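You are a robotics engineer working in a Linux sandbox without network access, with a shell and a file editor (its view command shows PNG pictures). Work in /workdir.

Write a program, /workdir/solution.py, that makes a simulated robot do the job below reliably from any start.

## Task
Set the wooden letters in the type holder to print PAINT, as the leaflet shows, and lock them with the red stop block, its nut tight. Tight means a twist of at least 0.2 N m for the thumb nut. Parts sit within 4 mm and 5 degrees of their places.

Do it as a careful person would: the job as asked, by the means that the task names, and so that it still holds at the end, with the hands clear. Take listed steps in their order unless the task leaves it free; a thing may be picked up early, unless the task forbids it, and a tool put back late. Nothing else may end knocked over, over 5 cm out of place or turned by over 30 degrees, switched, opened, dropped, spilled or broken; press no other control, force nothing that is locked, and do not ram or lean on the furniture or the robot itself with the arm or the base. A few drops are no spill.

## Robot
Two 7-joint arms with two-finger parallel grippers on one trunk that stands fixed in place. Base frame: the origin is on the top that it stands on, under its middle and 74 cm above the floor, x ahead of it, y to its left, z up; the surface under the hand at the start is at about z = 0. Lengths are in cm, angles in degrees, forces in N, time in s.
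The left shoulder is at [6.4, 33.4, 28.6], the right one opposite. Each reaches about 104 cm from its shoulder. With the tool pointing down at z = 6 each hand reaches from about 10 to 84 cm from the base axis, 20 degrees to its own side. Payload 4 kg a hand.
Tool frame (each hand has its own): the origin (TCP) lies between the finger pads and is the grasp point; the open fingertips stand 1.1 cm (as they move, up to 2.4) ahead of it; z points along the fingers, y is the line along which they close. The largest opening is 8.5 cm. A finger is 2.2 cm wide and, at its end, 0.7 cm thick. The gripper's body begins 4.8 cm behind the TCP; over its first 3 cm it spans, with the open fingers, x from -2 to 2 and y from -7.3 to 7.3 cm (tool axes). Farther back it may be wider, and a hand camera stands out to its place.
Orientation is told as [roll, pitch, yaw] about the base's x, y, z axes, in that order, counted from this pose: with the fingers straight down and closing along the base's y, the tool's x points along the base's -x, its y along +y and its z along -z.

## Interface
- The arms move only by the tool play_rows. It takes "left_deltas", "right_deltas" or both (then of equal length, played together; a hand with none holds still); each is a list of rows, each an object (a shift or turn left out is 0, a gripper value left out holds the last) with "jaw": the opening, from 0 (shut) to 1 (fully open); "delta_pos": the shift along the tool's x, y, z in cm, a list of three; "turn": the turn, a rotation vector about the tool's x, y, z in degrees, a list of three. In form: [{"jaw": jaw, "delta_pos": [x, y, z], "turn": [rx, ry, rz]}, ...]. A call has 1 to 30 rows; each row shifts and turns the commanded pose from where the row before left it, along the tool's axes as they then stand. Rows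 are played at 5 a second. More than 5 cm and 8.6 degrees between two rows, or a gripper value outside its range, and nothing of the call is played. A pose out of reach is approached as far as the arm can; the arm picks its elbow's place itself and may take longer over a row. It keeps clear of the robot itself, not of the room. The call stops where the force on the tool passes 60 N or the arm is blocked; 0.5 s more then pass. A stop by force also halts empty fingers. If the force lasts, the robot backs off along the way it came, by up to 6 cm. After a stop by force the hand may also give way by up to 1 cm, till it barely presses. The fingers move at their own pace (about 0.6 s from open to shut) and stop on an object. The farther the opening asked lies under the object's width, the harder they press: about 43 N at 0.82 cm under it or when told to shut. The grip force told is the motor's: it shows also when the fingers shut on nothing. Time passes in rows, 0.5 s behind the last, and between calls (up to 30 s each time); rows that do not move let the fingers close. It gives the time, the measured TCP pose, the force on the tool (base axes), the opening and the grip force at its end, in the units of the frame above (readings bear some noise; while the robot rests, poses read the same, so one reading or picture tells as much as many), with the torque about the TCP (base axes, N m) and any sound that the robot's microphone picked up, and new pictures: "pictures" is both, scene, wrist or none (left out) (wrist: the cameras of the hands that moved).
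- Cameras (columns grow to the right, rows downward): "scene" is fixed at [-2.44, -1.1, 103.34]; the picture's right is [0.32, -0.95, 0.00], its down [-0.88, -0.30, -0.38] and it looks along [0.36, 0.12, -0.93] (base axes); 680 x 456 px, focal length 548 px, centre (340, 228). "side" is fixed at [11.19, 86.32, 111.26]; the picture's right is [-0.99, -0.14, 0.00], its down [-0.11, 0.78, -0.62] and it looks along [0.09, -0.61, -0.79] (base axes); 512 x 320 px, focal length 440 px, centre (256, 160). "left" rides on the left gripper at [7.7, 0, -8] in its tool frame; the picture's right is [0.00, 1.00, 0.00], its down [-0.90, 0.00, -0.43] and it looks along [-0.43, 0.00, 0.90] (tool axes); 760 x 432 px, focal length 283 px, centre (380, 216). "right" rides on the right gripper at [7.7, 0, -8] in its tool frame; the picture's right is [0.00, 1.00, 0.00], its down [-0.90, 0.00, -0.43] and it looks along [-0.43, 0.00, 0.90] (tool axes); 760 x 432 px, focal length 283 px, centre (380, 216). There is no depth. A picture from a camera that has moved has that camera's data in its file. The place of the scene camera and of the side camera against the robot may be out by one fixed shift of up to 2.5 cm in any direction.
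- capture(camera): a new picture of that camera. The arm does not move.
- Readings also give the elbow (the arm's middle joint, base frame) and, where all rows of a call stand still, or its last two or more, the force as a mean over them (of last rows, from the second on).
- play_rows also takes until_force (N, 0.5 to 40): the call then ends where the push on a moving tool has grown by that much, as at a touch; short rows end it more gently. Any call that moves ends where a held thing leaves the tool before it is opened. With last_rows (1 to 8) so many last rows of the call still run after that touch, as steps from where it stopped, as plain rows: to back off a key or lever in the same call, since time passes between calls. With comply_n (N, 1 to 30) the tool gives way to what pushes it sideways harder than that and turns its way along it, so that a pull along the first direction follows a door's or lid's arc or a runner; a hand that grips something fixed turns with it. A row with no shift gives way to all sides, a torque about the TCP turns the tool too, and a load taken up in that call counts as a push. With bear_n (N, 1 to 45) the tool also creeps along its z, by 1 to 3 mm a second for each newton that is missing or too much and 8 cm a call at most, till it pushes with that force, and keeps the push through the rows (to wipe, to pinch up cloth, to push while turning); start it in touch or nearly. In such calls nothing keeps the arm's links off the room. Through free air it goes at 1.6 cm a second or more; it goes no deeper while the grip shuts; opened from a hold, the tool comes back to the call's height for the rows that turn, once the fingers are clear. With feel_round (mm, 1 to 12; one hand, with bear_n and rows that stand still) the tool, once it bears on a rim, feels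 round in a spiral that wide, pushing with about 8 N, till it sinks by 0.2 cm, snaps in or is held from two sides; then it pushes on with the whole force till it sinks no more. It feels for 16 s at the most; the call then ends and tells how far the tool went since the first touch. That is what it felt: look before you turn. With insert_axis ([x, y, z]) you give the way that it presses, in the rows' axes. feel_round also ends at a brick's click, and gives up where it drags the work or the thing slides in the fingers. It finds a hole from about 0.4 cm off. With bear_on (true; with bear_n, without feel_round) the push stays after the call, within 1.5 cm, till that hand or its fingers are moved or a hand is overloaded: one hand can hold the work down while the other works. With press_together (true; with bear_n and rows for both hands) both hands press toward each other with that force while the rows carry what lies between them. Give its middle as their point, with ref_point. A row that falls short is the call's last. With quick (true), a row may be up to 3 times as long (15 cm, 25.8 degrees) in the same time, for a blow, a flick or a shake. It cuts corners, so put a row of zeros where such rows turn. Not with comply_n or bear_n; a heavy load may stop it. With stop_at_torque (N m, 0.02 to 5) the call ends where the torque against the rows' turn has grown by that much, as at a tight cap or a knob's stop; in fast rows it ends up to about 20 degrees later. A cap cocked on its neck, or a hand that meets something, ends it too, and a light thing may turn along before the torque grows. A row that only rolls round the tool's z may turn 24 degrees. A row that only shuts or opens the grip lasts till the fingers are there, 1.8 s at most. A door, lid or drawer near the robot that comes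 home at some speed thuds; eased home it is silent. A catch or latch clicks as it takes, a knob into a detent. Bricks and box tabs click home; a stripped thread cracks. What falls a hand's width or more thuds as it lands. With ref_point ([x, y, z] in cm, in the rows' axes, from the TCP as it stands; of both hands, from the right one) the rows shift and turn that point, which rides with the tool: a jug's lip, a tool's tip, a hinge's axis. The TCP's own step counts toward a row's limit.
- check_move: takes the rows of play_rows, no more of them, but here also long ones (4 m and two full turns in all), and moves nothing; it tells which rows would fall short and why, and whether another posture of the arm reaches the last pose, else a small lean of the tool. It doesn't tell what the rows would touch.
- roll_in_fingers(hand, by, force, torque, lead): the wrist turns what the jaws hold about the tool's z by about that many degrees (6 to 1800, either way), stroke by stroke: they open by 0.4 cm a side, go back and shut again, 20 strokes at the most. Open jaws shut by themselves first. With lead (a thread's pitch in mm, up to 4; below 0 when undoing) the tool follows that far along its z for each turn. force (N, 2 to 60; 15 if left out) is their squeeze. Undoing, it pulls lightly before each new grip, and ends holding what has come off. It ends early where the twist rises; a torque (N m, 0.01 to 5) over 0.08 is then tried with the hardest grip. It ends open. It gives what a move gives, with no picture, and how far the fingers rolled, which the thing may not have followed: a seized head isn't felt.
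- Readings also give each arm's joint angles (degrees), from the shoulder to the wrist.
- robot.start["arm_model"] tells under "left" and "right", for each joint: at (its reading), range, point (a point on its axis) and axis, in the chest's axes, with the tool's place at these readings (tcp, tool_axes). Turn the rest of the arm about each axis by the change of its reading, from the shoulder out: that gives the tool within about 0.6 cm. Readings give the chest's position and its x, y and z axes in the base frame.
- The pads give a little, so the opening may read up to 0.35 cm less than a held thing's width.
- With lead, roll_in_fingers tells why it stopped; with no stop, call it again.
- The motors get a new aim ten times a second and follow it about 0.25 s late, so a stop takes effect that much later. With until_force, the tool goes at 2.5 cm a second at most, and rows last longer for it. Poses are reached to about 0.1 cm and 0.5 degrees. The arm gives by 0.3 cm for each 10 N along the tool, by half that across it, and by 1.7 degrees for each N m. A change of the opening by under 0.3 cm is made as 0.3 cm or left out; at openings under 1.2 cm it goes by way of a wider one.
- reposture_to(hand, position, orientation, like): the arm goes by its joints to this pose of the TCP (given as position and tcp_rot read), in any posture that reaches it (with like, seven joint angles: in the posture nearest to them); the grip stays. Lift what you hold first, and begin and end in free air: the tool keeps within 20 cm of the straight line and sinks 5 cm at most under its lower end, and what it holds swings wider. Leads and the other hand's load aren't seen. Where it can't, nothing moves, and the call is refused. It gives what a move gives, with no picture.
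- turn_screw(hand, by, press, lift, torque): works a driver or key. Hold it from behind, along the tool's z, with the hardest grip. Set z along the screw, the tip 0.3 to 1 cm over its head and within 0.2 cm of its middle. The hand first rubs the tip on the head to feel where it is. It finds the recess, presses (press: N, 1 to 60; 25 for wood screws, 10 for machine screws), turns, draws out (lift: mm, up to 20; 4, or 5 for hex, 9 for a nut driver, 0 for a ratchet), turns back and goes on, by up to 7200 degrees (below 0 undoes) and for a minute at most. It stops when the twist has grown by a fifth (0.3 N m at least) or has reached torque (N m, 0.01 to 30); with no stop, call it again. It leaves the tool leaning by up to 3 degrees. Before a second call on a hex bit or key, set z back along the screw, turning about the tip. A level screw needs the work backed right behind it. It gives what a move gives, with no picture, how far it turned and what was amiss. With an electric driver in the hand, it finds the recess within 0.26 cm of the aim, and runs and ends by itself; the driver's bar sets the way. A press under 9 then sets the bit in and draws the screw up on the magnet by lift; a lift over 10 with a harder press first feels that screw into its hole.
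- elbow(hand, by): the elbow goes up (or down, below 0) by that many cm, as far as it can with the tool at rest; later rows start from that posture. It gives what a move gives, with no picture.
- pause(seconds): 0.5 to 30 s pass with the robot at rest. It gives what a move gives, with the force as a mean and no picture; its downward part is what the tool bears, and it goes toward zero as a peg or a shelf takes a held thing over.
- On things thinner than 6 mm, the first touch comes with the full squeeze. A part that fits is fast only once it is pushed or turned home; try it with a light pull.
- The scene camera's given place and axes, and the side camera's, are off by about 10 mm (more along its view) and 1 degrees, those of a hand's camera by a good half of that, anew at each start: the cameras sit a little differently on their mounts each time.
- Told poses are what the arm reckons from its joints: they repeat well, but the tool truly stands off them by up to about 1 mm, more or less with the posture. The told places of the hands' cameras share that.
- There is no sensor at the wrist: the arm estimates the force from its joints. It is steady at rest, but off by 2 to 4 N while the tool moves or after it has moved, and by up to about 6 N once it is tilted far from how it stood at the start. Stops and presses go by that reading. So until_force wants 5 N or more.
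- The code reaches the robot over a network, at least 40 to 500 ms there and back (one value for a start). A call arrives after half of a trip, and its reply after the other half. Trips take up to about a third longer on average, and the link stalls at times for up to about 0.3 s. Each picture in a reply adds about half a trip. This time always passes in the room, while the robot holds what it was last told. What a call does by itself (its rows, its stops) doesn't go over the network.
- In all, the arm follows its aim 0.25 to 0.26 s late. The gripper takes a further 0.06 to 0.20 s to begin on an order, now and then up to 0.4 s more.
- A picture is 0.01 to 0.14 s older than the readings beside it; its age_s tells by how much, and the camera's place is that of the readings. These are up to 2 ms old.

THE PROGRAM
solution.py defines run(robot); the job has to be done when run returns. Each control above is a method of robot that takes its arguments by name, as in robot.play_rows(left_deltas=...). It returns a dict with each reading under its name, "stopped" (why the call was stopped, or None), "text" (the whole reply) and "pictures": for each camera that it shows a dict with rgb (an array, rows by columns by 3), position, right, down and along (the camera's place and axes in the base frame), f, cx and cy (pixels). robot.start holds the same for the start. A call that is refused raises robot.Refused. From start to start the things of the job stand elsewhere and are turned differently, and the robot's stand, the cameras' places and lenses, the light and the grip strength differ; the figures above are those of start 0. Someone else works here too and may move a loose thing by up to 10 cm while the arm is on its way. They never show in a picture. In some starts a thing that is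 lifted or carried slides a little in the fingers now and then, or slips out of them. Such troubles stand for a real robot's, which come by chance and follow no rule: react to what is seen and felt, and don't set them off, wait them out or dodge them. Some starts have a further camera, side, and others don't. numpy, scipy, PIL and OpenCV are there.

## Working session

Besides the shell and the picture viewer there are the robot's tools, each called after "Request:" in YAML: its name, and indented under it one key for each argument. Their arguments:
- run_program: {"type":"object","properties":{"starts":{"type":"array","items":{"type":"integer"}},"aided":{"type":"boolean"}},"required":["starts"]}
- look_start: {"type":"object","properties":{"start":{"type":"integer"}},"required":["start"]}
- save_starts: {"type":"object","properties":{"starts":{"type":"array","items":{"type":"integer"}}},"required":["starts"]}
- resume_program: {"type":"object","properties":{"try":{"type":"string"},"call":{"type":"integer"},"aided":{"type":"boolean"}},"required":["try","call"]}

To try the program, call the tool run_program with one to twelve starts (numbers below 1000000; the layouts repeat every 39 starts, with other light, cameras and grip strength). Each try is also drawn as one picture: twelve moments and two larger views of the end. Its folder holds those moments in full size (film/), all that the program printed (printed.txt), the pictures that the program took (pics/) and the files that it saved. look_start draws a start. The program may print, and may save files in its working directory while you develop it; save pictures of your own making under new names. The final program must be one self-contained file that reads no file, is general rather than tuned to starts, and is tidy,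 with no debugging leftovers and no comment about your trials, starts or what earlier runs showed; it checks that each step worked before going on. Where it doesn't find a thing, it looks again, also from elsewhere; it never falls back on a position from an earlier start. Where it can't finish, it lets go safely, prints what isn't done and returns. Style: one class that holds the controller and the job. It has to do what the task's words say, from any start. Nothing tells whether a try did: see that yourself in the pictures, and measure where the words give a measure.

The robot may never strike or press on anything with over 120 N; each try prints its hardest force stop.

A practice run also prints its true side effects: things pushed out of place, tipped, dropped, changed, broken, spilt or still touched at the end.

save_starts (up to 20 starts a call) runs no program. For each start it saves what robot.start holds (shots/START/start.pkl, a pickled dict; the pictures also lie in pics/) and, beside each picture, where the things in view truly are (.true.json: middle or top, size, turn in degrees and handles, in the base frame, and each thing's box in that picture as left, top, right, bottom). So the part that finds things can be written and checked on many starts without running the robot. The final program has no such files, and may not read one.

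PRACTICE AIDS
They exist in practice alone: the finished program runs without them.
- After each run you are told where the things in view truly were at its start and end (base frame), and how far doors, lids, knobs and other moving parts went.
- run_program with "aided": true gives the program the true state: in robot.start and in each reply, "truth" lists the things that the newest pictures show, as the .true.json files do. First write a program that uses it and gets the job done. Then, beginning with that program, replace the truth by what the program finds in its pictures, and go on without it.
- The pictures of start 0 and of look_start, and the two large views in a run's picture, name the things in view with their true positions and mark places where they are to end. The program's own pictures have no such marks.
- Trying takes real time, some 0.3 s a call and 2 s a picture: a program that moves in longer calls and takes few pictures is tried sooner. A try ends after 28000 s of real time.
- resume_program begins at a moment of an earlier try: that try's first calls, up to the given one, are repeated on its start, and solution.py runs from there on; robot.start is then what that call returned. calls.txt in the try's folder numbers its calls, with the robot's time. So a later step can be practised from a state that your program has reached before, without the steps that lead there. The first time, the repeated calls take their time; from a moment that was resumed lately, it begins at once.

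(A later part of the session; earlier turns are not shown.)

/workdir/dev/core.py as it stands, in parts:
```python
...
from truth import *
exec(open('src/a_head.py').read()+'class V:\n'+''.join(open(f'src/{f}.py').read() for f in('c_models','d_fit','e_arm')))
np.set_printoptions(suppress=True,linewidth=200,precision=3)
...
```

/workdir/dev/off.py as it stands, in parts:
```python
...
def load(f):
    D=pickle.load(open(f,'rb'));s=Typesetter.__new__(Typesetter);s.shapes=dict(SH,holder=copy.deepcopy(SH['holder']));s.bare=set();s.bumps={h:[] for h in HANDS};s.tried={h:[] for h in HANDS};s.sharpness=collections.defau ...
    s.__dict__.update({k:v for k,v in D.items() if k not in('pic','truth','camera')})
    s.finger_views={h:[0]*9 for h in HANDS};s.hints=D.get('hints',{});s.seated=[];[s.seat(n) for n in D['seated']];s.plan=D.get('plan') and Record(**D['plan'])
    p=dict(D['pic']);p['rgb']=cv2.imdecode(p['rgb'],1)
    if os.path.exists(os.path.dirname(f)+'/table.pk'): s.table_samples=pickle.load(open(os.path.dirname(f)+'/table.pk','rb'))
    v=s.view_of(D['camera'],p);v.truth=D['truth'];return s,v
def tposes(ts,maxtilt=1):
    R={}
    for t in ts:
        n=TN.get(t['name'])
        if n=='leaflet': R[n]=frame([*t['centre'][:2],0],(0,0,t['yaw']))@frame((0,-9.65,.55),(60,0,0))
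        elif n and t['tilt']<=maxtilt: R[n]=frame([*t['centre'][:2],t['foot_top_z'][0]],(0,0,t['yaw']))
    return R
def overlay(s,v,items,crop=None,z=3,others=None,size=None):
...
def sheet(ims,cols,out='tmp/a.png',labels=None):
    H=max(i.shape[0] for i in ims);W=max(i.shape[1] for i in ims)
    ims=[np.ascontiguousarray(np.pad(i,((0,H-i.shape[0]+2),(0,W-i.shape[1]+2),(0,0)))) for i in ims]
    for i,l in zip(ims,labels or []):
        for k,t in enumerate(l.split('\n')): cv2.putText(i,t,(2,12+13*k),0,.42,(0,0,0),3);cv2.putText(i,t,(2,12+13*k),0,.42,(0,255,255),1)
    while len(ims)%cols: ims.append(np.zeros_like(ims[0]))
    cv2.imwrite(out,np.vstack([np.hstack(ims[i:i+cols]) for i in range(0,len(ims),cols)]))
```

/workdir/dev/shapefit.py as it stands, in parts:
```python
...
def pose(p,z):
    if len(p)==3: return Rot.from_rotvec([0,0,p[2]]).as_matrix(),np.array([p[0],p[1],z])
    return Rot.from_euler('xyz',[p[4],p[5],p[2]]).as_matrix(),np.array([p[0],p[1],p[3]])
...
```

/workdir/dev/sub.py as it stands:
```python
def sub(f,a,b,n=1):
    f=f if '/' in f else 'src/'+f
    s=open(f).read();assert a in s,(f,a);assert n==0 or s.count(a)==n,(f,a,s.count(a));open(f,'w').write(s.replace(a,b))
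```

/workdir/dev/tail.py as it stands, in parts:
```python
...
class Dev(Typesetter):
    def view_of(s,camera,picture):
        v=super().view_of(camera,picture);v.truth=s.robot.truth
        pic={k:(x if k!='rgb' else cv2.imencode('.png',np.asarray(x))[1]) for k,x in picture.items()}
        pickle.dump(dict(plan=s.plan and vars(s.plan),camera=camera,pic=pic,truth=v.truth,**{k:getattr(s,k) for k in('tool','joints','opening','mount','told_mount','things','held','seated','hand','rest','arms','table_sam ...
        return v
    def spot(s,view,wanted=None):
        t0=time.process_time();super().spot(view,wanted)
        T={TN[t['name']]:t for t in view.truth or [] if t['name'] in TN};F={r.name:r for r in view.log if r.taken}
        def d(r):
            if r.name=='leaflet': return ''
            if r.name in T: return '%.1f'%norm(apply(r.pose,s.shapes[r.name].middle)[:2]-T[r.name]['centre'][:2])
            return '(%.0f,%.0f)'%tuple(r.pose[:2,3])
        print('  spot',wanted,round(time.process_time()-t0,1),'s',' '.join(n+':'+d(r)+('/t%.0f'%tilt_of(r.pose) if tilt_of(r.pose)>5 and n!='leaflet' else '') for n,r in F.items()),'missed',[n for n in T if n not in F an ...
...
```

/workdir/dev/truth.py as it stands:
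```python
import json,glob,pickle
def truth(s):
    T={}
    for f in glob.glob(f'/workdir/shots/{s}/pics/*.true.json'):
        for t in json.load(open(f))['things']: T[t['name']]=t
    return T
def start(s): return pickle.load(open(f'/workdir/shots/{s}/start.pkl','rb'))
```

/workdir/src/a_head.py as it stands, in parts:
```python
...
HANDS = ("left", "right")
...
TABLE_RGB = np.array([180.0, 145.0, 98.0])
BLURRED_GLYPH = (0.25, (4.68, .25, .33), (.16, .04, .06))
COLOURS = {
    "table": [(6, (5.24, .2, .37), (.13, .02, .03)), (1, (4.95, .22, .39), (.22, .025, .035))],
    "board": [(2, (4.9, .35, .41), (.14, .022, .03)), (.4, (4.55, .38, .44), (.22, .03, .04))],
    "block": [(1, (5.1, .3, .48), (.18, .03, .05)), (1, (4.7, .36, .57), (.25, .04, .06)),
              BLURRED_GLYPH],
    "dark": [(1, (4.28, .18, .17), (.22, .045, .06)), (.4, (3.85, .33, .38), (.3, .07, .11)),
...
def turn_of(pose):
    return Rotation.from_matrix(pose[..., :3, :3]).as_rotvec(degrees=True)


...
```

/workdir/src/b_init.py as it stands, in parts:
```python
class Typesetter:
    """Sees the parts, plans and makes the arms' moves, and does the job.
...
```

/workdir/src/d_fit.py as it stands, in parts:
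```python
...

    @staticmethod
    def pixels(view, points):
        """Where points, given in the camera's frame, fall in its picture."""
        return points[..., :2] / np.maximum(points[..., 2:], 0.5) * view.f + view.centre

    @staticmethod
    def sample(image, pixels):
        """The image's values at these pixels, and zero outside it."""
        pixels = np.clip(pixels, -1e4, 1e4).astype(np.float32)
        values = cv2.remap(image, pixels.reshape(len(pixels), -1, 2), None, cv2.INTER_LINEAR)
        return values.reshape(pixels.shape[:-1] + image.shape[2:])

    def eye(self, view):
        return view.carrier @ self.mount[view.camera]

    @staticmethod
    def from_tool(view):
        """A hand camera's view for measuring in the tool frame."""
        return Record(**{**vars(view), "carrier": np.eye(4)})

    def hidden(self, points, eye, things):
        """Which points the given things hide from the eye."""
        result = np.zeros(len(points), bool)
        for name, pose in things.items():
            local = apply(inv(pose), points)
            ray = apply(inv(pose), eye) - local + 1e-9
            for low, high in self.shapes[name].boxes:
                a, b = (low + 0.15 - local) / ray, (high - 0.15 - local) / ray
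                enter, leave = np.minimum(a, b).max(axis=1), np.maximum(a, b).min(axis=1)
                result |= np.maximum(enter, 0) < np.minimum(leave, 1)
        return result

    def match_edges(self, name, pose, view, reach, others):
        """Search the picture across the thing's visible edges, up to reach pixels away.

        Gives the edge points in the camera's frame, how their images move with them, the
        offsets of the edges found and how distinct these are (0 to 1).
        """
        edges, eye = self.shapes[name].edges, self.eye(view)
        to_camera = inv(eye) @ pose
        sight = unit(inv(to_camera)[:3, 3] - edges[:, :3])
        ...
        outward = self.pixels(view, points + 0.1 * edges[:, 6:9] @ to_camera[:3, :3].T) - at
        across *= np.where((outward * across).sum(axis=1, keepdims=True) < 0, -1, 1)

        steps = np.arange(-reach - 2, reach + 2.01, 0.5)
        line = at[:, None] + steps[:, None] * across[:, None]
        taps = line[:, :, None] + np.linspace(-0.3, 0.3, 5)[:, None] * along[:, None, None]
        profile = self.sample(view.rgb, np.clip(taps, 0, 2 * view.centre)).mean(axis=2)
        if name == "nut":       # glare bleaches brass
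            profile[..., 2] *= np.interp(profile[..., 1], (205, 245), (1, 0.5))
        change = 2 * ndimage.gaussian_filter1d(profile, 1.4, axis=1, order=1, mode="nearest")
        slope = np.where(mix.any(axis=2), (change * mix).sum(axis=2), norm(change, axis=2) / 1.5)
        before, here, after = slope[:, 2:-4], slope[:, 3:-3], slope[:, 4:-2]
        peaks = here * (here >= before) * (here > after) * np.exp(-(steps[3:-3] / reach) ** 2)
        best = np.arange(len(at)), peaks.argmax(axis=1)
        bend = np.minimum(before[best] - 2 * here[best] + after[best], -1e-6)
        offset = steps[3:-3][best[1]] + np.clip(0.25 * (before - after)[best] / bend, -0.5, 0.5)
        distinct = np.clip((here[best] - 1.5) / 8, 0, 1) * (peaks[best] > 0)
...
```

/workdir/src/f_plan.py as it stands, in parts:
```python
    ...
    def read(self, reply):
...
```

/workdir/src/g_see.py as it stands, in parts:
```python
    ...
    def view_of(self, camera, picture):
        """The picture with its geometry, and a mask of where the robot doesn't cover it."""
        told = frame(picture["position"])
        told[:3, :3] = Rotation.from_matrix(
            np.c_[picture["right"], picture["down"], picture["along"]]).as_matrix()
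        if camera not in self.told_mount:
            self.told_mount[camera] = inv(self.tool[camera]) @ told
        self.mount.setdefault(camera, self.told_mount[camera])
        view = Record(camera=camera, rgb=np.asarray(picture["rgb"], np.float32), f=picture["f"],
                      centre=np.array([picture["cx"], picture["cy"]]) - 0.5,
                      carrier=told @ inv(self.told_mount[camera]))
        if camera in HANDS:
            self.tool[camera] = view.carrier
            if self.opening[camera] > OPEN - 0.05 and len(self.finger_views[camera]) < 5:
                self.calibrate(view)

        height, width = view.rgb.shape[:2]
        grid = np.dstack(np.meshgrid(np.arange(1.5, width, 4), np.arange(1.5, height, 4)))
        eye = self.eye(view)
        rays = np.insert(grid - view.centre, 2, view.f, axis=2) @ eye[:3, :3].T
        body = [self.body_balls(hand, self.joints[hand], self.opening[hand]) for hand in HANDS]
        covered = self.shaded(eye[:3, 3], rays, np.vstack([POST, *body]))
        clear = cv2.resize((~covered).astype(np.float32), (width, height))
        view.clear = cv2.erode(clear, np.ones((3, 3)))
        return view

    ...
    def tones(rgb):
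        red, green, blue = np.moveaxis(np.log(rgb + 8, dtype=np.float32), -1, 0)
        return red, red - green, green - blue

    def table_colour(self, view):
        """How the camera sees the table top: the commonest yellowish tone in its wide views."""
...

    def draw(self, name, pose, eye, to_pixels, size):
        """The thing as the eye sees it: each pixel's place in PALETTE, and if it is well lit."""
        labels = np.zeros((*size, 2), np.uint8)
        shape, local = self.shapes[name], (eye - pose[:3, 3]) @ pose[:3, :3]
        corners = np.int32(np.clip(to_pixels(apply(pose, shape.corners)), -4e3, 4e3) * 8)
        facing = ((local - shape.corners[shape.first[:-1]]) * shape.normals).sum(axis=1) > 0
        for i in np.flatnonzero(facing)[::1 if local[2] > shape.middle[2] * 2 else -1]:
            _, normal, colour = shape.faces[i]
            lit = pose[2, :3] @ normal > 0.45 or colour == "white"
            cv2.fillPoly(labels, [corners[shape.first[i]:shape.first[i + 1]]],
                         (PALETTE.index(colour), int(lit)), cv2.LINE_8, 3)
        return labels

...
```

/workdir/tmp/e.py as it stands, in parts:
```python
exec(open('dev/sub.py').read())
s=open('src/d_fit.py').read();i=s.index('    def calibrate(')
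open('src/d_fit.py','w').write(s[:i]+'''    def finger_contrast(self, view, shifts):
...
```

```bash
cd /workdir; grep -n "spot" runs/024_start55/log.txt | head -24; cat > tmp/t3.py <<'E'
exec(open('dev/off.py').read())
ims=[];L=[]
for f in sys.argv[1:]:
    s,v=load('runs/'+f)
    s.spot(v,'holder')
    T=tposes(v.truth).get('holder')
    print(f,None if T is None else T[:3,3])
    for r in v.log:
        if r.name=='holder': print('   ',r.pose[:3,3],turn_of(r.pose)[2].round(),'e %.2f c %.2f p %.2f seen %.2f'%(r.edges,r.colours,r.pattern,r.seen),r.taken)
    ims.append(overlay(s,v,[],z=1));L.append(f)
sheet(ims,2,labels=L)
E
python tmp/t3.py 024_start55/v000_scene.pkl 024_start55/v002_left.pkl 024_start55/v007_scene.pkl 024_start55/v000_side.pkl
```

```text
1:  spot None 3.3 s leaflet: holder:2.1 stop:2.0 A:2.4 N:3.2 E:2.9 P:2.7 T:2.6 I:3.0 L:2.9/t6 nut:2.0 missed []
2:  spot None 2.6 s stop:0.1 missed ['holder', 'T', 'N', 'I', 'A', 'P', 'nut', 'leaflet', 'E', 'L']
3:  spot None 3.2 s leaflet: E:0.1 I:0.1 T:0.1 missed ['holder', 'N', 'A', 'P', 'stop', 'nut', 'L']
4:  spot None 3.0 s leaflet: holder:2.4 stop:0.5/t7 E:2.0 I:1.8 L:2.3 missed ['T', 'N', 'A', 'P', 'nut']
7:  spot None 2.5 s leaflet: I:0.1 E:0.1 T:0.2 missed ['holder', 'N', 'A', 'P', 'stop', 'nut', 'L']
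10:  spot None 2.5 s stop:0.1/t5 missed ['holder', 'T', 'N', 'I', 'A', 'P', 'nut', 'leaflet', 'E', 'L']
13:  spot holder 1.5 s stop:0.2/t7 missed ['holder', 'T', 'N', 'I', 'A', 'P', 'nut', 'leaflet', 'L', 'E']
15:  spot None 3.5 s leaflet: holder:2.1 N:3.2 A:2.4 E:2.9 P:2.7 T:2.6 I:3.0 L:2.9/t6 nut:2.0 missed ['stop']
18:  spot holder 2.3 s stop:0.2/t8 missed ['holder', 'T', 'N', 'I', 'A', 'P', 'nut', 'leaflet', 'E', 'L']
20:  spot None 3.0 s leaflet: N:3.2 L:2.9/t6 A:2.4 E:2.9 P:2.7 T:2.6 I:3.0 nut:2.0 missed ['holder', 'stop']
23:  spot holder 2.0 s stop:0.2/t8 missed ['holder', 'T', 'N', 'I', 'A', 'P', 'nut', 'leaflet', 'E', 'L']
25:  spot None 3.6 s leaflet: holder:2.1 stop:2.0 A:2.4 L:2.9/t6 N:3.2 E:2.8 P:2.7 T:2.6 I:3.0 nut:2.0 missed []
28:  spot holder 2.3 s A:0.2 T:0.6 missed ['holder', 'N', 'I', 'P', 'stop', 'nut', 'E', 'L', 'leaflet']
30:  spot None 3.7 s leaflet: holder:2.1 stop:2.1 N:3.2 L:2.9/t6 A:2.4 P:2.7 E:3.0/t6 T:2.6 I:3.0 nut:2.0 missed []
33:  spot holder 2.5 s T:0.1 missed ['holder', 'N', 'I', 'A', 'P', 'stop', 'nut', 'leaflet', 'E', 'L']
35:  spot None 3.4 s leaflet: holder:2.1 stop:2.1 N:3.2 L:2.9/t6 A:2.4 P:2.7 E:3.1/t8 T:2.6 I:3.0 nut:2.0 missed []
38:  spot holder 2.2 s T:0.2 missed ['holder', 'N', 'I', 'A', 'P', 'stop', 'nut', 'L', 'E', 'leaflet']
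40:  spot None 2.9 s leaflet: stop:2.1 N:3.2 P:2.7 missed ['holder', 'T', 'I', 'A', 'nut', 'L', 'E']
43:  spot holder 1.7 s stop:0.2/t8 missed ['holder', 'T', 'N', 'I', 'A', 'P', 'nut', 'E', 'L']
45:  spot None 3.8 s leaflet: holder:2.1 stop:2.1 L:2.9/t6 A:2.4 N:3.2 P:2.7 E:2.9 T:2.6 I:3.0 nut:2.0 missed []
48:  spot holder 2.6 s stop:0.3/t8 missed ['holder', 'T', 'N', 'I', 'A', 'P', 'nut', 'leaflet', 'E', 'L']
50:  spot None 3.6 s leaflet: holder:2.1 stop:2.1 N:3.2 L:2.9/t7 A:2.4 E:3.0/t8 P:2.7 T:2.6 I:3.0 nut:2.0 missed []
53:  spot holder 2.0 s T:0.4 A:0.1 missed ['holder', 'N', 'I', 'P', 'stop', 'nut', 'L', 'E']
55:  spot None 3.4 s leaflet: holder:2.1 stop:2.1 N:3.2 L:2.9/t7 A:2.4 P:2.7 E:3.1/t8 T:2.6 I:3.0 nut:2.0 missed []
024_start55/v000_scene.pkl [31.7 -1.1  0. ]
    [32.16  1.    1.08] 92.0 e 0.93 c 0.98 p -0.03 seen 0.97 False
    [32.16  0.97  1.29] -88.0 e 0.93 c 0.98 p 0.17 seen 0.97 True
024_start55/v002_left.pkl [31.7 -1.1  0. ]
    [31.64 -2.58 -0.34] -88.0 e 0.25 c 0.94 p 0.00 seen 0.42 False
    [84.12  4.41 -0.05] 138.0 e 0.00 c 0.50 p 0.00 seen 0.21 False
    [84.12  4.41 -0.05] -42.0 e 0.00 c 0.50 p 0.00 seen 0.21 False
    [31.63 -1.25 -0.06] -88.0 e 0.80 c 0.94 p 0.10 seen 0.44 False
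    [31.64 -1.34 -0.06] 92.0 e 0.77 c 0.94 p -0.02 seen 0.42 False
    [30.09 10.51 -0.05] 100.0 e 0.15 c 0.68 p 0.00 seen 0.45 False
    [30.14  9.07 -0.05] -80.0 e 0.14 c 0.71 p -0.08 seen 0.43 False
024_start55/v007_scene.pkl [31.7 -1.1  0. ]
    [32.3  -4.1   0.99] -88.0 e 0.26 c 0.90 p 0.00 seen 0.59 False
    [32.16  0.98  1.16] -88.0 e 0.93 c 0.95 p 0.15 seen 0.71 True
    [32.16  0.97  1.13] 92.0 e 0.84 c 0.94 p -0.03 seen 0.67 False
024_start55/v000_side.pkl [31.7 -1.1  0. ]
    [31.48 -0.05  0.59] -87.0 e 0.64 c 0.76 p 0.01 seen 0.92 False
    [32.14 -3.5  -0.33] -88.0 e 0.82 c 0.84 p 0.49 seen 0.90 True
    [31.89 -3.25  0.12] 92.0 e 0.65 c 0.82 p 0.04 seen 0.89 False
```

View /workdir/tmp/a.png

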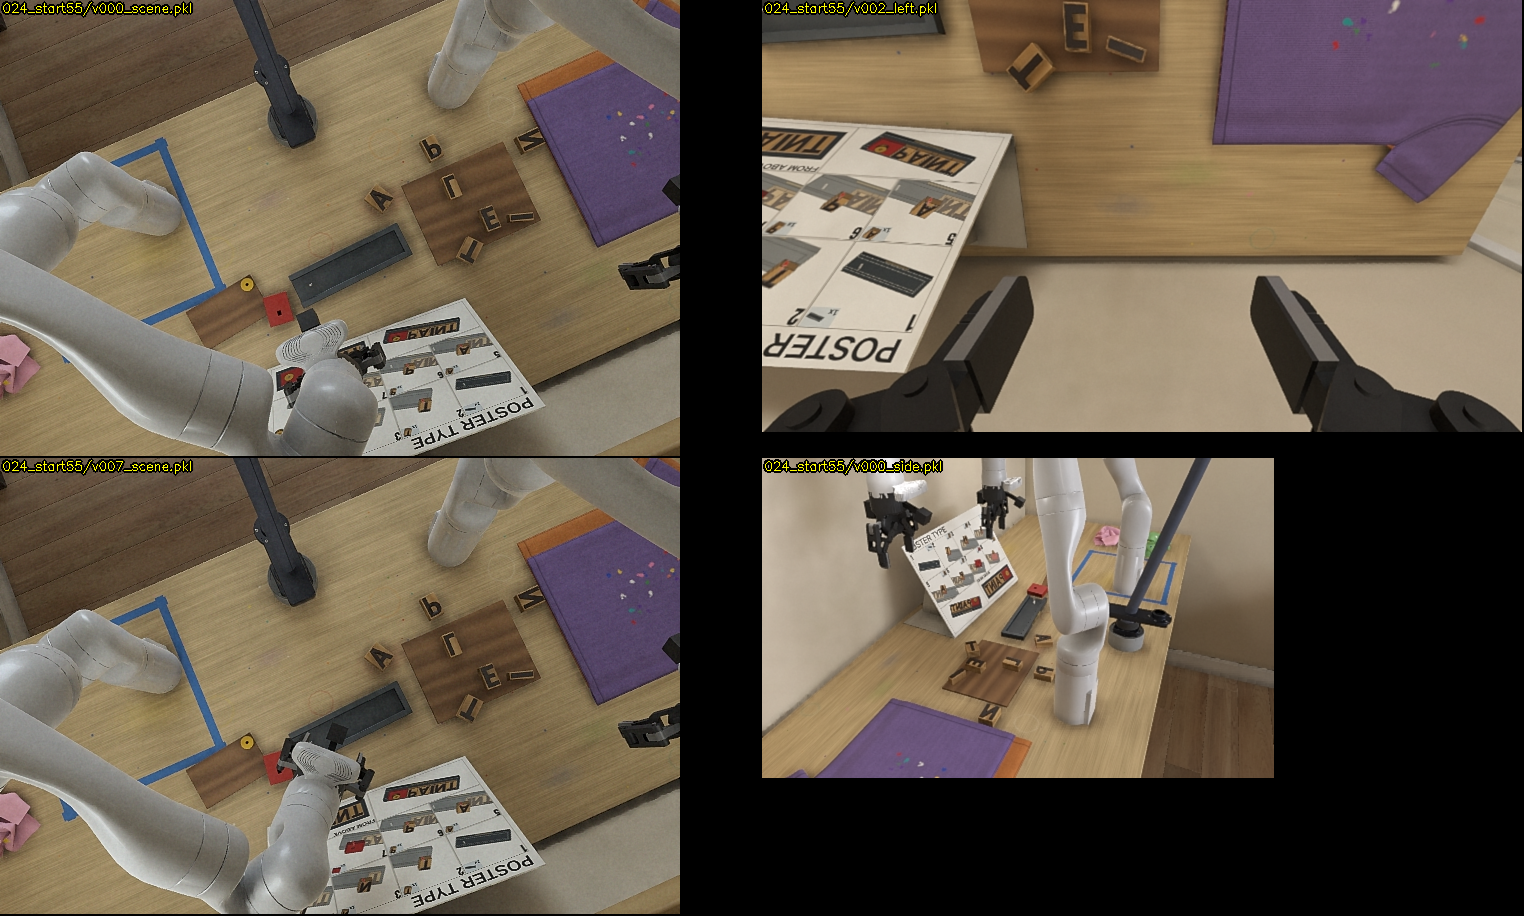

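```bash
cd /workdir; python tmp/t3.py 024_start55/v000_right.pkl 024_start55/v006_right.pkl 024_start55/v009_right.pkl 024_start55/v012_right.pkl
```

```text
024_start55/v000_right.pkl [31.7 -1.1  0. ]
    [31.7   0.9   1.28] -88.0 e 0.57 c 0.07 p 0.02 seen 0.52 False
024_start55/v006_right.pkl [31.7 -1.1  0. ]
    [31.95 -2.24 -0.25] -88.0 e 0.43 c 0.06 p 0.07 seen 1.00 False
024_start55/v009_right.pkl [31.7 -1.1  0. ]
    [31.84  1.67  1.11] -88.0 e 0.48 c 0.04 p 0.02 seen 1.00 False
024_start55/v012_right.pkl [31.7 -1.1  0. ]
    [31.86  0.71  1.1 ] -88.0 e 0.43 c 0.04 p 0.01 seen 1.00 False
```

View /workdir/tmp/a.png

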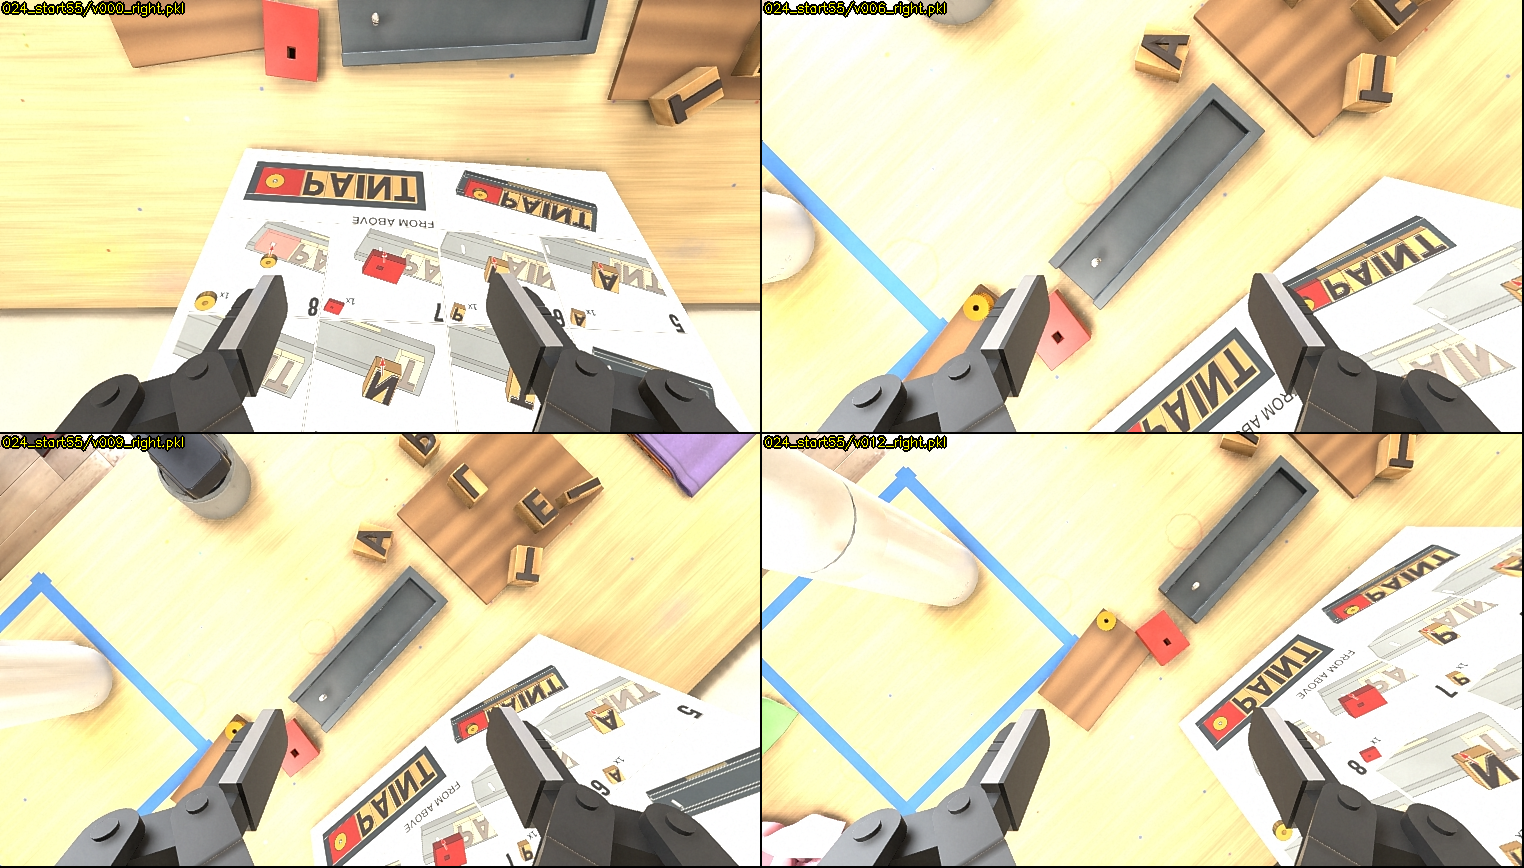

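```bash
cd /workdir; cat dev/truth.py; ls shots | tr '\n' ' '; cat dev/det.py dev/stat.py; cat > tmp/expo.py <<'E'
exec(open('dev/off.py').read())
R=[]
for d in sorted(map(int,os.listdir('shots'))):
    S=start(d);s=Typesetter(Record(start=S))
    for c,p in S['pictures'].items():
        rgb=np.asarray(p['rgb'],np.float32)
        v=Record(camera=c,rgb=rgb,carrier=np.eye(4))
        t=s.table_colour(v);R.append((t[0],d,c,t.round(),(rgb[...,0]>250).mean().round(2)))
seen=set()
for f in sorted(glob.glob('runs/0*/v000_*.pkl')):
    d=int(f.split('start')[1].split('/')[0]);c=f.split('_')[-1][:-4]
    if os.path.exists(f'shots/{d}') or (d,c) in seen: continue
    seen.add((d,c));D=pickle.load(open(f,'rb'));rgb=np.float32(cv2.imdecode(D['pic']['rgb'],1));s.table_samples={}
    t=s.table_colour(Record(camera=c,rgb=rgb,carrier=np.eye(4)));R.append((t[0],d,c,t.round(),(rgb[...,0]>250).mean().round(2)))
R.sort(key=lambda r:r[0]);print(len(R))
for r in R[:6]+R[-22:]:print(*r[1:])
print(np.percentile([r[0] for r in R],[5,25,50,75,95]))
E
python tmp/expo.py
```

```text
import json,glob,pickle
def truth(s):
    T={}
    for f in glob.glob(f'/workdir/shots/{s}/pics/*.true.json'):
        for t in json.load(open(f))['things']: T[t['name']]=t
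    return T
def start(s): return pickle.load(open(f'/workdir/shots/{s}/start.pkl','rb'))
0 1 10 1000 1001 1002 1003 1004 1005 1006 1007 1008 1009 1010 1011 1012 1013 1014 1015 1016 1017 1018 11 12 13 14 15 16 17 18 19 2 20 21 22 23 24 25 26 27 28 29 3 30 31 32 33 34 35 36 37 38 4 5 52 6 7 8 9 exec(open('dev/off.py').read())
def starts(S):
    for k in S:
        d=start(k);s=Typesetter(Record(start=d));T=list(truth(k).values())
        for c in sorted(d['pictures'],key=lambda c:c in HANDS):
            v=s.view_of(c,d['pictures'][c]);v.truth=T;yield f'{k}{c}',s,v
def runs(fs):
    for f in fs:
        s,v=load(f);d=os.path.dirname(f)
        if not s.table_samples:
            for g in sorted(glob.glob(d+'/v*'))[:9]: s2,v2=load(g);s2.table_samples=s.table_samples;s2.table_colour(v2)
            pickle.dump(s.table_samples,open(d+'/table.pk','wb'))
        yield f[5:-4].replace('_start','s'),s,v
def check(s,v,r):
    T={TN[t['name']]:t for t in v.truth if t['name'] in TN};t=T.get(r.name)
    if not t: return 'unk' if r.name=='leaflet' else 'FALSE'
    tol=(.8 if r.name!='leaflet' else 1.5) if v.camera in HANDS else 8
    c=apply(r.pose,SH[r.name].middle) if r.name!='leaflet' else r.pose[:3,3]+9.65*np.cross((0,0,1),r.pose[:3,0])
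    if norm(c[:2]-t['centre'][:2])>tol: return 'FALSE'
    if r.name!='leaflet' and abs(tilt_of(r.pose)-t['tilt'])>25: return 'LIE'
    y=np.degrees(np.arctan2(r.pose[1,0],r.pose[0,0]))-t['yaw'];m=SYMMETRY.get(r.name,360)
    if r.name!='nut' and t['tilt']<30 and abs((y+m/2)%m-m/2)>12: return 'YAW'
    return 'ok'
def job(a):
    out=[]
    for tag,s,v in (starts([a]) if isinstance(a,int) else runs([a])):
        t0=time.process_time();found=s.spot(v,os.environ.get('W','I') if v.camera in HANDS else None);dt=time.process_time()-t0;good=set()
        for r in v.log:
            acc=r.taken;c=check(s,v,r)
            if acc and c=='ok': good.add(r.name)
            out.append(dict(tag=tag,hand=v.camera in HANDS,name=r.name,acc=acc,c=c,e=r.edges,col=r.colours,p=r.pattern,res=r.resolution,score=r.score,top=r.toppled,seen=r.seen,dt=dt,tilt=tilt_of(r.pose),im=overlay(s,v,[(r.name,r.pose)],10,others={},size=150) if acc and c not in('ok','unk') else None))
        for t in v.truth:
            n=TN.get(t['name'])
            if n and n not in good and n not in s.seated and n not in s.held:
                P=tposes([t],180)[n];at=s.pixels(v,apply(inv(s.eye(v))@P,SH[n].edges[:,:3]));vis=s.sample(v.clear,at).mean();e=s.eye(v)[:3,3]
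                if vis>.95 and norm(P[:2,3]-e[:2])<1.4*e[2]: out.append(dict(tag=tag,hand=v.camera in HANDS,name=n,acc=False,c='MISS',p=0,res=v.f/norm(P[:3,3]-e),e=0,col=0,seen=vis,dt=dt,tilt=t['tilt'],im=overlay(s,v,[(n,P)],10,others={},size=150)))
    return out
if __name__=='__main__':
    import multiprocessing as mp,collections
    A=[]
    for a in sys.argv[1:]: A+=list(eval(a)) if a[0] in 'r[' and a[:4]!='runs' else sorted(glob.glob(a))
    with mp.Pool(2) as p: R=sum(p.map(job,A,1),[])
    pickle.dump(R,open('tmp/det.pkl','wb'))
    for h in (1,0): print('hand' if h else 'fixed',dict(collections.Counter((r['c'],int(r['acc'])) for r in R if r['hand']==h)))
    print('dt',np.mean([r['dt'] for r in R]))
    B=[r for r in R if r['im'] is not None and (r['acc'] or r['c']=='MISS')];B.sort(key=lambda r:(not r['hand'],not r['acc']));B=B[:60]
    for r in B:
        if r['c']=='MISS':
            m=[x for x in R if x['tag']==r['tag'] and x['name']==r['name'] and x['c']=='ok']
            if m: r.update(p=m[0]['p'],e=m[0]['e'],col=m[0]['col'],seen=m[0]['seen'])
    if B: sheet([r['im'] for r in B],10,labels=[f"{r['tag']}\n{r['name']} {r['c']} t{r['tilt']:.0f}\n\n\n\n\n\n\n\ne{r['e']:.2f} c{r['col']:.2f} p{r['p']:.2f}\ns{r['seen']:.2f} r{r['res']:.1f}" for r in B])
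import pickle,numpy as np
np.set_printoptions(precision=2,suppress=True)
R=pickle.load(open('tmp/det.pkl','rb'))
for h in (1,0):
  for g,f in dict(leaflet=lambda r:r['name']=='leaflet',holder=lambda r:r['name']=='holder',stop=lambda r:r['name']=='stop',nut=lambda r:r['name']=='nut',letter=lambda r:len(r['name'])==1 and r['name']!='I',I=lambda r:r['name']=='I').items():
    for top in (0,1):
      for lab,ff in dict(good=lambda r:r['acc'] and r['c']=='ok',bad=lambda r:r['acc'] and r['c'] not in('ok','unk')).items():
        X=[r for r in R if r['hand']==h and r['c']!='MISS' and r['top']==top and f(r) and ff(r)]
        if X: print('hand' if h else 'fix',g,'top'*top,lab,len(X),*[f"{k}{np.percentile([r[k] for r in X],(0,5,50) if lab=='good' else (50,100))}" for k in('e','col','p')],'miss',sum(r['c']=='MISS' and r['hand']==h and f(r) for r in R))
336
58 side [106.  89.  68.] 0.0
7 left [135. 108.  73.] 0.0
48 scene [141. 120.  87.] 0.0
6 right [142. 118.  84.] 0.0
22 left [142. 119.  81.] 0.0
44 left [143. 115.  78.] 0.0
1015 side [200. 168. 119.] 0.01
9 side [200. 167. 119.] 0.01
46 scene [200. 161. 116.] 0.01
59 right [200. 171. 121.] 0.0
1010 side [201. 166. 122.] 0.01
23 left [201. 168. 120.] 0.0
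28 left [204. 159. 113.] 0.0
40 right [205. 167. 117.] 0.01
40 left [213. 177. 116.] 0.03
24 right [214. 183. 135.] 0.08
28 side [214. 177. 130.] 0.03
56 side [214. 178. 131.] 0.04
30 right [218. 185. 132.] 0.0
1007 right [219. 186. 134.] 0.12
17 scene [219. 183. 135.] 0.05
35 side [219. 184. 127.] 0.08
4 left [221. 179. 126.] 0.11
61 left [225. 194. 137.] 0.15
63 right [227. 195. 145.] 0.14
41 left [245. 200. 138.] 0.3
14 right [246. 203. 145.] 0.32
55 right [254. 253. 184.] 0.59
[147.72 160.86 172.04 183.62 200.65]
```

```bash
cd /workdir; cp -r src tmp/src_032; cat > tmp/e2.py <<'E'
exec(open('dev/off.py').read())
import matplotlib
E
python tmp/e2.py 2>&1 | tail -1
cat > tmp/e2.py <<'E'
exec(open('dev/off.py').read())
ims=[];L=[]
for f in ['024_start55/v000_right','024_start55/v006_right','024_start55/v000_left']+[g[5:-4] for g in glob.glob('runs/*start41/v000_left.pkl')[:1]+glob.glob('runs/*start14/v000_right.pkl')[:1]+glob.glob('runs/*start58/v000_side.pkl')[:1]]:
    s,v=load('runs/'+f+'.pkl')
    rgb=cv2.blur(v.rgb,(5,5))[::3,::3].reshape(-1,3);r,w,y=s.tones(rgb)
    for m in (r>0,rgb[:,0]<245):
        H=np.histogram2d(w[m&(r>4.5)],y[m&(r>4.5)],70,[(0,.7)]*2)[0];H=np.sqrt(ndimage.gaussian_filter(H,1));H=np.uint8(255*np.minimum(1,H/H[:,20:].max()))
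        ims.append(cv2.applyColorMap(cv2.resize(H,None,fx=4,fy=4),cv2.COLORMAP_JET));L.append(f[4:])
    print(f)
    m=(y>.2)&(w<.82*y)&(w>-.02)
    for lo in range(60,230,20):
        k=m&(rgb[:,2]>lo)&(rgb[:,2]<lo+20)
        if k.sum()>50: print('  ',k.sum(),np.median(rgb[k],0),np.median(w[k]).round(2),np.median(y[k]).round(2))
sheet(ims,4,labels=L)
E
python tmp/e2.py
```

```text
ModuleNotFoundError: No module named 'matplotlib'
024_start55/v000_right
   176 [148.96 111.3   72.1 ] 0.29 0.39
   523 [185.76 137.88  92.76] 0.29 0.37
   909 [203.84 156.68 110.36] 0.24 0.35
   1342 [230.   188.08 132.96] 0.18 0.34
   3302 [252.32 213.88 150.88] 0.15 0.35
   4799 [253.96 242.04 171.48] 0.05 0.32
   4187 [254.48 254.   186.4 ] 0.0 0.3
   326 [254.6  254.6  202.68] 0.0 0.22
024_start55/v006_right
   204 [157.64 115.9   71.3 ] 0.29 0.45
   355 [182.4  136.04  90.92] 0.28 0.38
   607 [218.84 164.4  113.44] 0.28 0.36
   1068 [234.92 184.68 128.74] 0.2 0.35
   1479 [251.68 216.28 151.56] 0.13 0.34
   3383 [254.08 242.   170.48] 0.05 0.34
   3410 [254.56 254.44 190.68] 0.0 0.28
   1375 [254.56 254.56 203.44] 0.0 0.22
024_start55/v000_left
   5218 [134.4  107.44  73.04] 0.2 0.39
   5037 [154.36 126.76  85.28] 0.19 0.36
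   79 [158.44 138.56 104.64] 0.14 0.23
022_start41/v000_left
   379 [139.8  106.44  73.04] 0.26 0.36
   850 [165.08 129.52  91.6 ] 0.23 0.34
   2276 [205.28 164.04 113.74] 0.21 0.36
   5909 [238.16 193.24 131.84] 0.2 0.36
   4090 [253.52 210.04 145.84] 0.18 0.35
   553 [244.28 212.72 171.48] 0.13 0.2
015_start14/v000_right
   135 [152.72 111.48  71.92] 0.29 0.42
   423 [162.84 128.36  90.88] 0.22 0.3
   840 [196.24 156.28 110.38] 0.21 0.31
   3814 [232.76 190.96 134.84] 0.19 0.33
   8231 [247.64 205.28 147.48] 0.18 0.31
   1491 [254.16 221.68 164.16] 0.13 0.29
032_start58/v000_side
   1058 [103.86  87.3   65.42] 0.16 0.25
   482 [144.94 123.5   93.22] 0.15 0.29
   792 [170.68 147.78 109.74] 0.13 0.28
```

View /workdir/tmp/a.png

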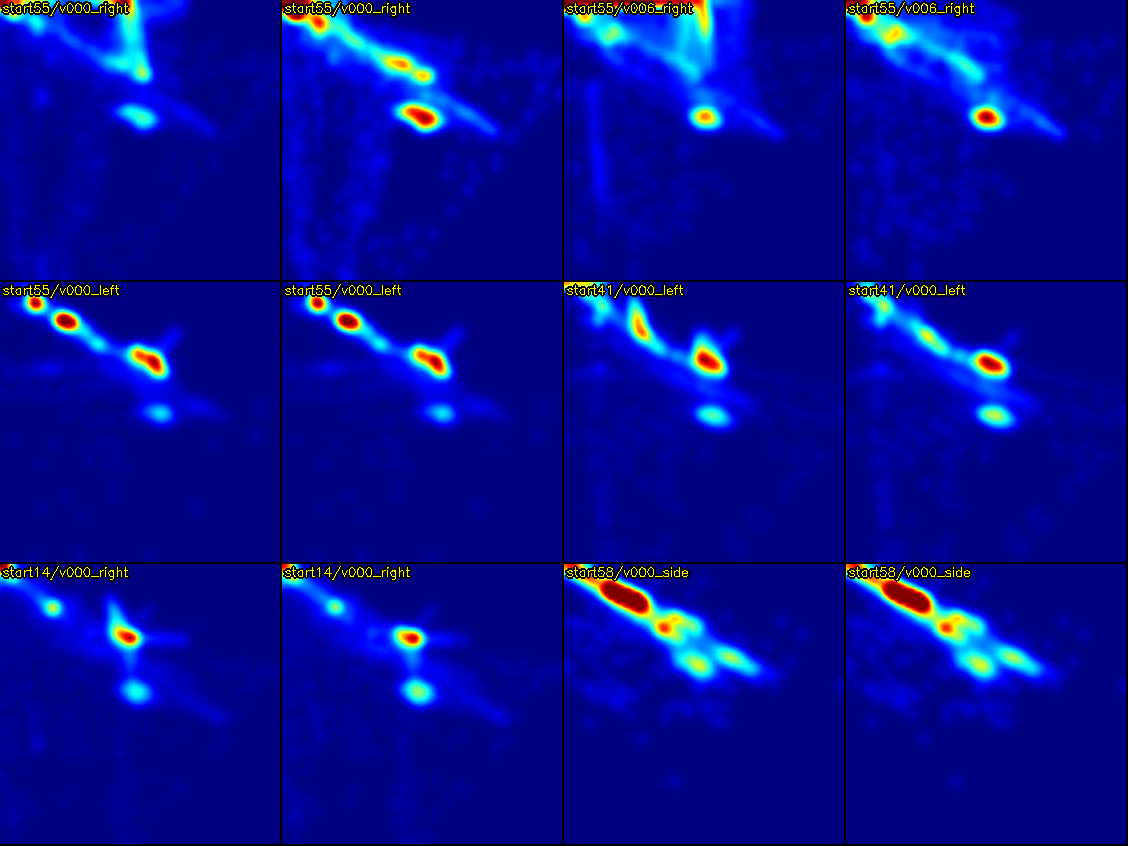

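```bash
cd /workdir; cat >> tmp/expo.py <<'E'
T=np.array([r[3] for r in R if r[0]<240]);a=np.log(T[:,0]/T[:,1]);b=np.log(T[:,1]/T[:,2])
print(np.exp(a.mean()),np.exp(b.mean()),a.std(),b.std(),np.corrcoef(a,b)[0,1],np.polyfit(b,a,1))
E
python tmp/expo.py | tail -1
python - <<'E'
exec(open('dev/sub.py').read())
sub('dev/det.py',"v=s.view_of(c,d['pictures'][c]);","v=s.view_of(c,exposed(d['pictures'][c]));")
sub('dev/det.py',"def starts(S):","""def exposed(p):
    L=float(os.environ.get('LEVEL',0))
    if not L: return p
    s=Typesetter.__new__(Typesetter);s.table_samples={};t=s.table_colour(Record(camera='x',rgb=np.float32(p['rgb']),carrier=np.eye(4)))
    return dict(p,rgb=np.uint8(np.clip(np.float32(p['rgb'])*L/t[2],0,255)))
def starts(S):""")
E
for L in 0 185 55; do echo LEVEL $L; LEVEL=$L python dev/det.py 'range(0,12)'; done
```

```text
1.1915709 1.4106925 0.029607741 0.031172097 0.6120211577636135 [ 0.58 -0.02]
LEVEL 0
hand {('ok', 0): 150, ('FALSE', 0): 1699, ('ok', 1): 106, ('YAW', 0): 40, ('LIE', 0): 11, ('MISS', 0): 2}
fixed {('ok', 0): 171, ('ok', 1): 147, ('YAW', 0): 93, ('FALSE', 0): 657, ('MISS', 0): 82, ('FALSE', 1): 5}
dt 4.128999624448625
LEVEL 185
hand {('FALSE', 0): 2677, ('ok', 1): 20, ('YAW', 0): 21, ('FALSE', 1): 6, ('MISS', 0): 57, ('ok', 0): 20, ('LIE', 0): 1}
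fixed {('ok', 1): 18, ('YAW', 0): 39, ('FALSE', 0): 653, ('MISS', 0): 189, ('ok', 0): 14, ('FALSE', 1): 1}
dt 5.436929204339073
LEVEL 55
hand {('ok', 0): 162, ('FALSE', 0): 1730, ('ok', 1): 105, ('YAW', 0): 41, ('LIE', 0): 5, ('MISS', 0): 3}
fixed {('ok', 0): 172, ('ok', 1): 143, ('YAW', 0): 96, ('FALSE', 0): 640, ('MISS', 0): 85, ('FALSE', 1): 6}
dt 4.030881555816499
```

```bash
cd /workdir; python - <<'E'
exec(open('dev/sub.py').read())
f='src/g_see.py'
s=open(f).read()
a=s.index("    @staticmethod\n    def tones(rgb):");b=s.index("    def draw(self")
s=s[:a]+'''    @staticmethod
    def tones(rgb, clipped, expected):
        """Log red, red/green and green/blue; clipped channels rise to the expected tones."""
        red, green, blue = np.moveaxis(np.log(rgb + 8, dtype=np.float32), -1, 0)
        level, warm, yellow = expected
        blue = np.maximum(blue, clipped[..., 2] * np.float32(level - warm - yellow))
        green = np.maximum(green, clipped[..., 1] * (blue + yellow))
        red = np.maximum(red, clipped[..., 0] * (green + warm))
        return red, red - green, green - blue

    def table_colour(self, view):
        """How the camera sees the table top: the commonest yellowish tone in its wide views."""
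        samples = self.table_samples.setdefault(view.camera, [])
        if not samples or (len(samples) < 6 and view.carrier[2, 3] > 25):
            samples.append(cv2.blur(view.rgb, (5, 5))[::6, ::6].reshape(-1, 3))
        rgb = np.vstack(samples)
        clipped = rgb > CLIPPED
        red, warm, yellow = self.tones(rgb, clipped, (0, 0.17, 0.335))
        likely = (red > 4.5) & (yellow > 0.2) & (warm < 0.82 * yellow) & ~clipped[:, 2]
        counts = np.histogram2d(warm, yellow, 70, [(0, 0.7)] * 2,
                                weights=likely * 0.3 ** clipped.sum(axis=1))[0]
        peak = np.unravel_index(ndimage.gaussian_filter(counts, 1.5).argmax(), counts.shape)
        off = np.hypot(warm - (peak[0] + 0.5) / 100, yellow - (peak[1] + 0.5) / 100) + ~likely
        logs = np.c_[red, red - warm, red - warm - yellow]
        return np.exp(np.percentile(logs[off < off.min() + 0.04], 60, axis=0)) - 8

    def classify(self, view):
        """For each surface colour, how likely it is that each pixel shows it."""
        smooth = cv2.GaussianBlur(view.rgb, (0, 0), 0.7)
        balanced, clipped = smooth * np.float32(TABLE_RGB / view.table), smooth > CLIPPED
        odds = dict.fromkeys(COLOURS, 0)
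        for colour, mixture in COLOURS.items():
            for weight, mean, spread in mixture:
                off = sum(((tone - m) / s) ** 2
                          for tone, m, s in zip(self.tones(balanced, clipped, mean), mean, spread))
                odds[colour] += float(weight / np.prod(spread)) * np.exp(-off / 2)
        total = sum(odds.values()) + 5
        shows = {colour: odds[colour] / total for colour in odds}
        shows["print"] = shows["dark"] + shows["grey"] + shows["block"]
        shows["wood"] = shows["block"] + 0.55 * shows["table"] + 0.35 * shows["board"]
        shows["brass"][view.rgb[..., 1] > view.glare] = 1
        shade = np.log(balanced[..., 0] + 8)
        shows["hole"] = np.clip(2 * (ndimage.grey_closing(shade, 25) - shade), 0, 1)
        return shows

'''+s[b:]
open(f,'w').write(s)
sub(f,"""        if camera in HANDS:
            self.tool[camera] = view.carrier
""","""        view.table = self.table_colour(view)
        view.glare = max(242, 1.25 * view.table[1])
        if camera in HANDS:
            self.tool[camera] = view.carrier
""")
sub('src/d_fit.py',"np.interp(profile[..., 1], (205, 245), (1, 0.5))","np.interp(profile[..., 1] / view.glare, (0.85, 1), (1, 0.5))")
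sub('src/a_head.py',"BLURRED_GLYPH = (","CLIPPED = 247       # from here on a channel may be overexposed\nBLURRED_GLYPH = (")
E
for L in 0 145 185; do echo LEVEL $L; LEVEL=$L python dev/det.py 'range(0,12)'; done; python dev/stat.py
```

```text
LEVEL 0
hand {('ok', 0): 150, ('FALSE', 0): 1708, ('ok', 1): 106, ('YAW', 0): 40, ('LIE', 0): 11, ('MISS', 0): 2}
fixed {('ok', 0): 171, ('ok', 1): 146, ('YAW', 0): 93, ('FALSE', 0): 658, ('MISS', 0): 83, ('FALSE', 1): 5}
dt 3.886010457942011
LEVEL 145
hand {('ok', 0): 142, ('FALSE', 0): 1702, ('ok', 1): 102, ('YAW', 0): 41, ('LIE', 0): 10, ('MISS', 0): 5, ('FALSE', 1): 4}
fixed {('ok', 0): 155, ('ok', 1): 131, ('YAW', 0): 85, ('FALSE', 0): 693, ('FALSE', 1): 6, ('MISS', 0): 98}
dt 2.0144106791424075
LEVEL 185
hand {('ok', 0): 109, ('FALSE', 0): 1811, ('ok', 1): 79, ('YAW', 0): 38, ('LIE', 0): 8, ('MISS', 0): 7, ('FALSE', 1): 6}
fixed {('ok', 1): 88, ('YAW', 0): 68, ('ok', 0): 103, ('FALSE', 0): 491, ('MISS', 0): 125, ('FALSE', 1): 5}
dt 2.093219330496937
hand leaflet  good 1 e[0.78 0.78 0.78] col[0.78 0.78 0.78] p[0.6 0.6 0.6] miss 0
hand holder  good 12 e[0.8  0.84 0.95] col[0.85 0.87 0.94] p[0.14 0.15 0.21] miss 0
hand stop  good 11 e[0.58 0.72 0.95] col[0.83 0.86 0.94] p[0.75 0.75 0.83] miss 1
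hand stop  bad 1 e[0.65 0.65] col[0.77 0.77] p[0.54 0.54] miss 1
hand nut  good 3 e[0.78 0.79 0.83] col[0.86 0.86 0.9 ] p[0.64 0.65 0.79] miss 2
hand letter  good 43 e[0.65 0.71 0.88] col[0.56 0.61 0.73] p[0.74 0.81 0.88] miss 3
hand letter  bad 1 e[0.59 0.59] col[0.56 0.56] p[0.7 0.7] miss 3
hand I  good 6 e[0.58 0.59 0.78] col[0.68 0.68 0.8 ] p[0.74 0.75 0.88] miss 1
hand I  bad 1 e[0.79 0.79] col[0.65 0.65] p[0.66 0.66] miss 1
hand I top good 3 e[0.57 0.57 0.57] col[0.56 0.57 0.73] p[0.66 0.67 0.73] miss 1
hand I top bad 3 e[0.7  0.71] col[0.57 0.67] p[0.84 0.88] miss 1
fix leaflet  good 5 e[0.67 0.7  0.84] col[0.65 0.67 0.81] p[0.52 0.52 0.57] miss 2
fix holder  good 14 e[0.55 0.56 0.89] col[0.71 0.72 0.91] p[0.12 0.16 0.29] miss 3
fix stop  good 17 e[0.67 0.75 0.94] col[0.57 0.68 0.94] p[0.55 0.56 0.7 ] miss 1
fix nut  good 11 e[0.56 0.65 0.81] col[0.67 0.74 0.88] p[0.44 0.49 0.64] miss 10
fix letter  good 40 e[0.56 0.59 0.8 ] col[0.56 0.57 0.62] p[0.65 0.7  0.81] miss 88
fix letter  bad 2 e[0.56 0.56] col[0.57 0.58] p[0.47 0.47] miss 88
fix I  good 1 e[0.82 0.82 0.82] col[0.66 0.66 0.66] p[0.83 0.83 0.83] miss 21
fix I  bad 3 e[0.62 0.78] col[0.59 0.64] p[0.82 0.92] miss 21
```

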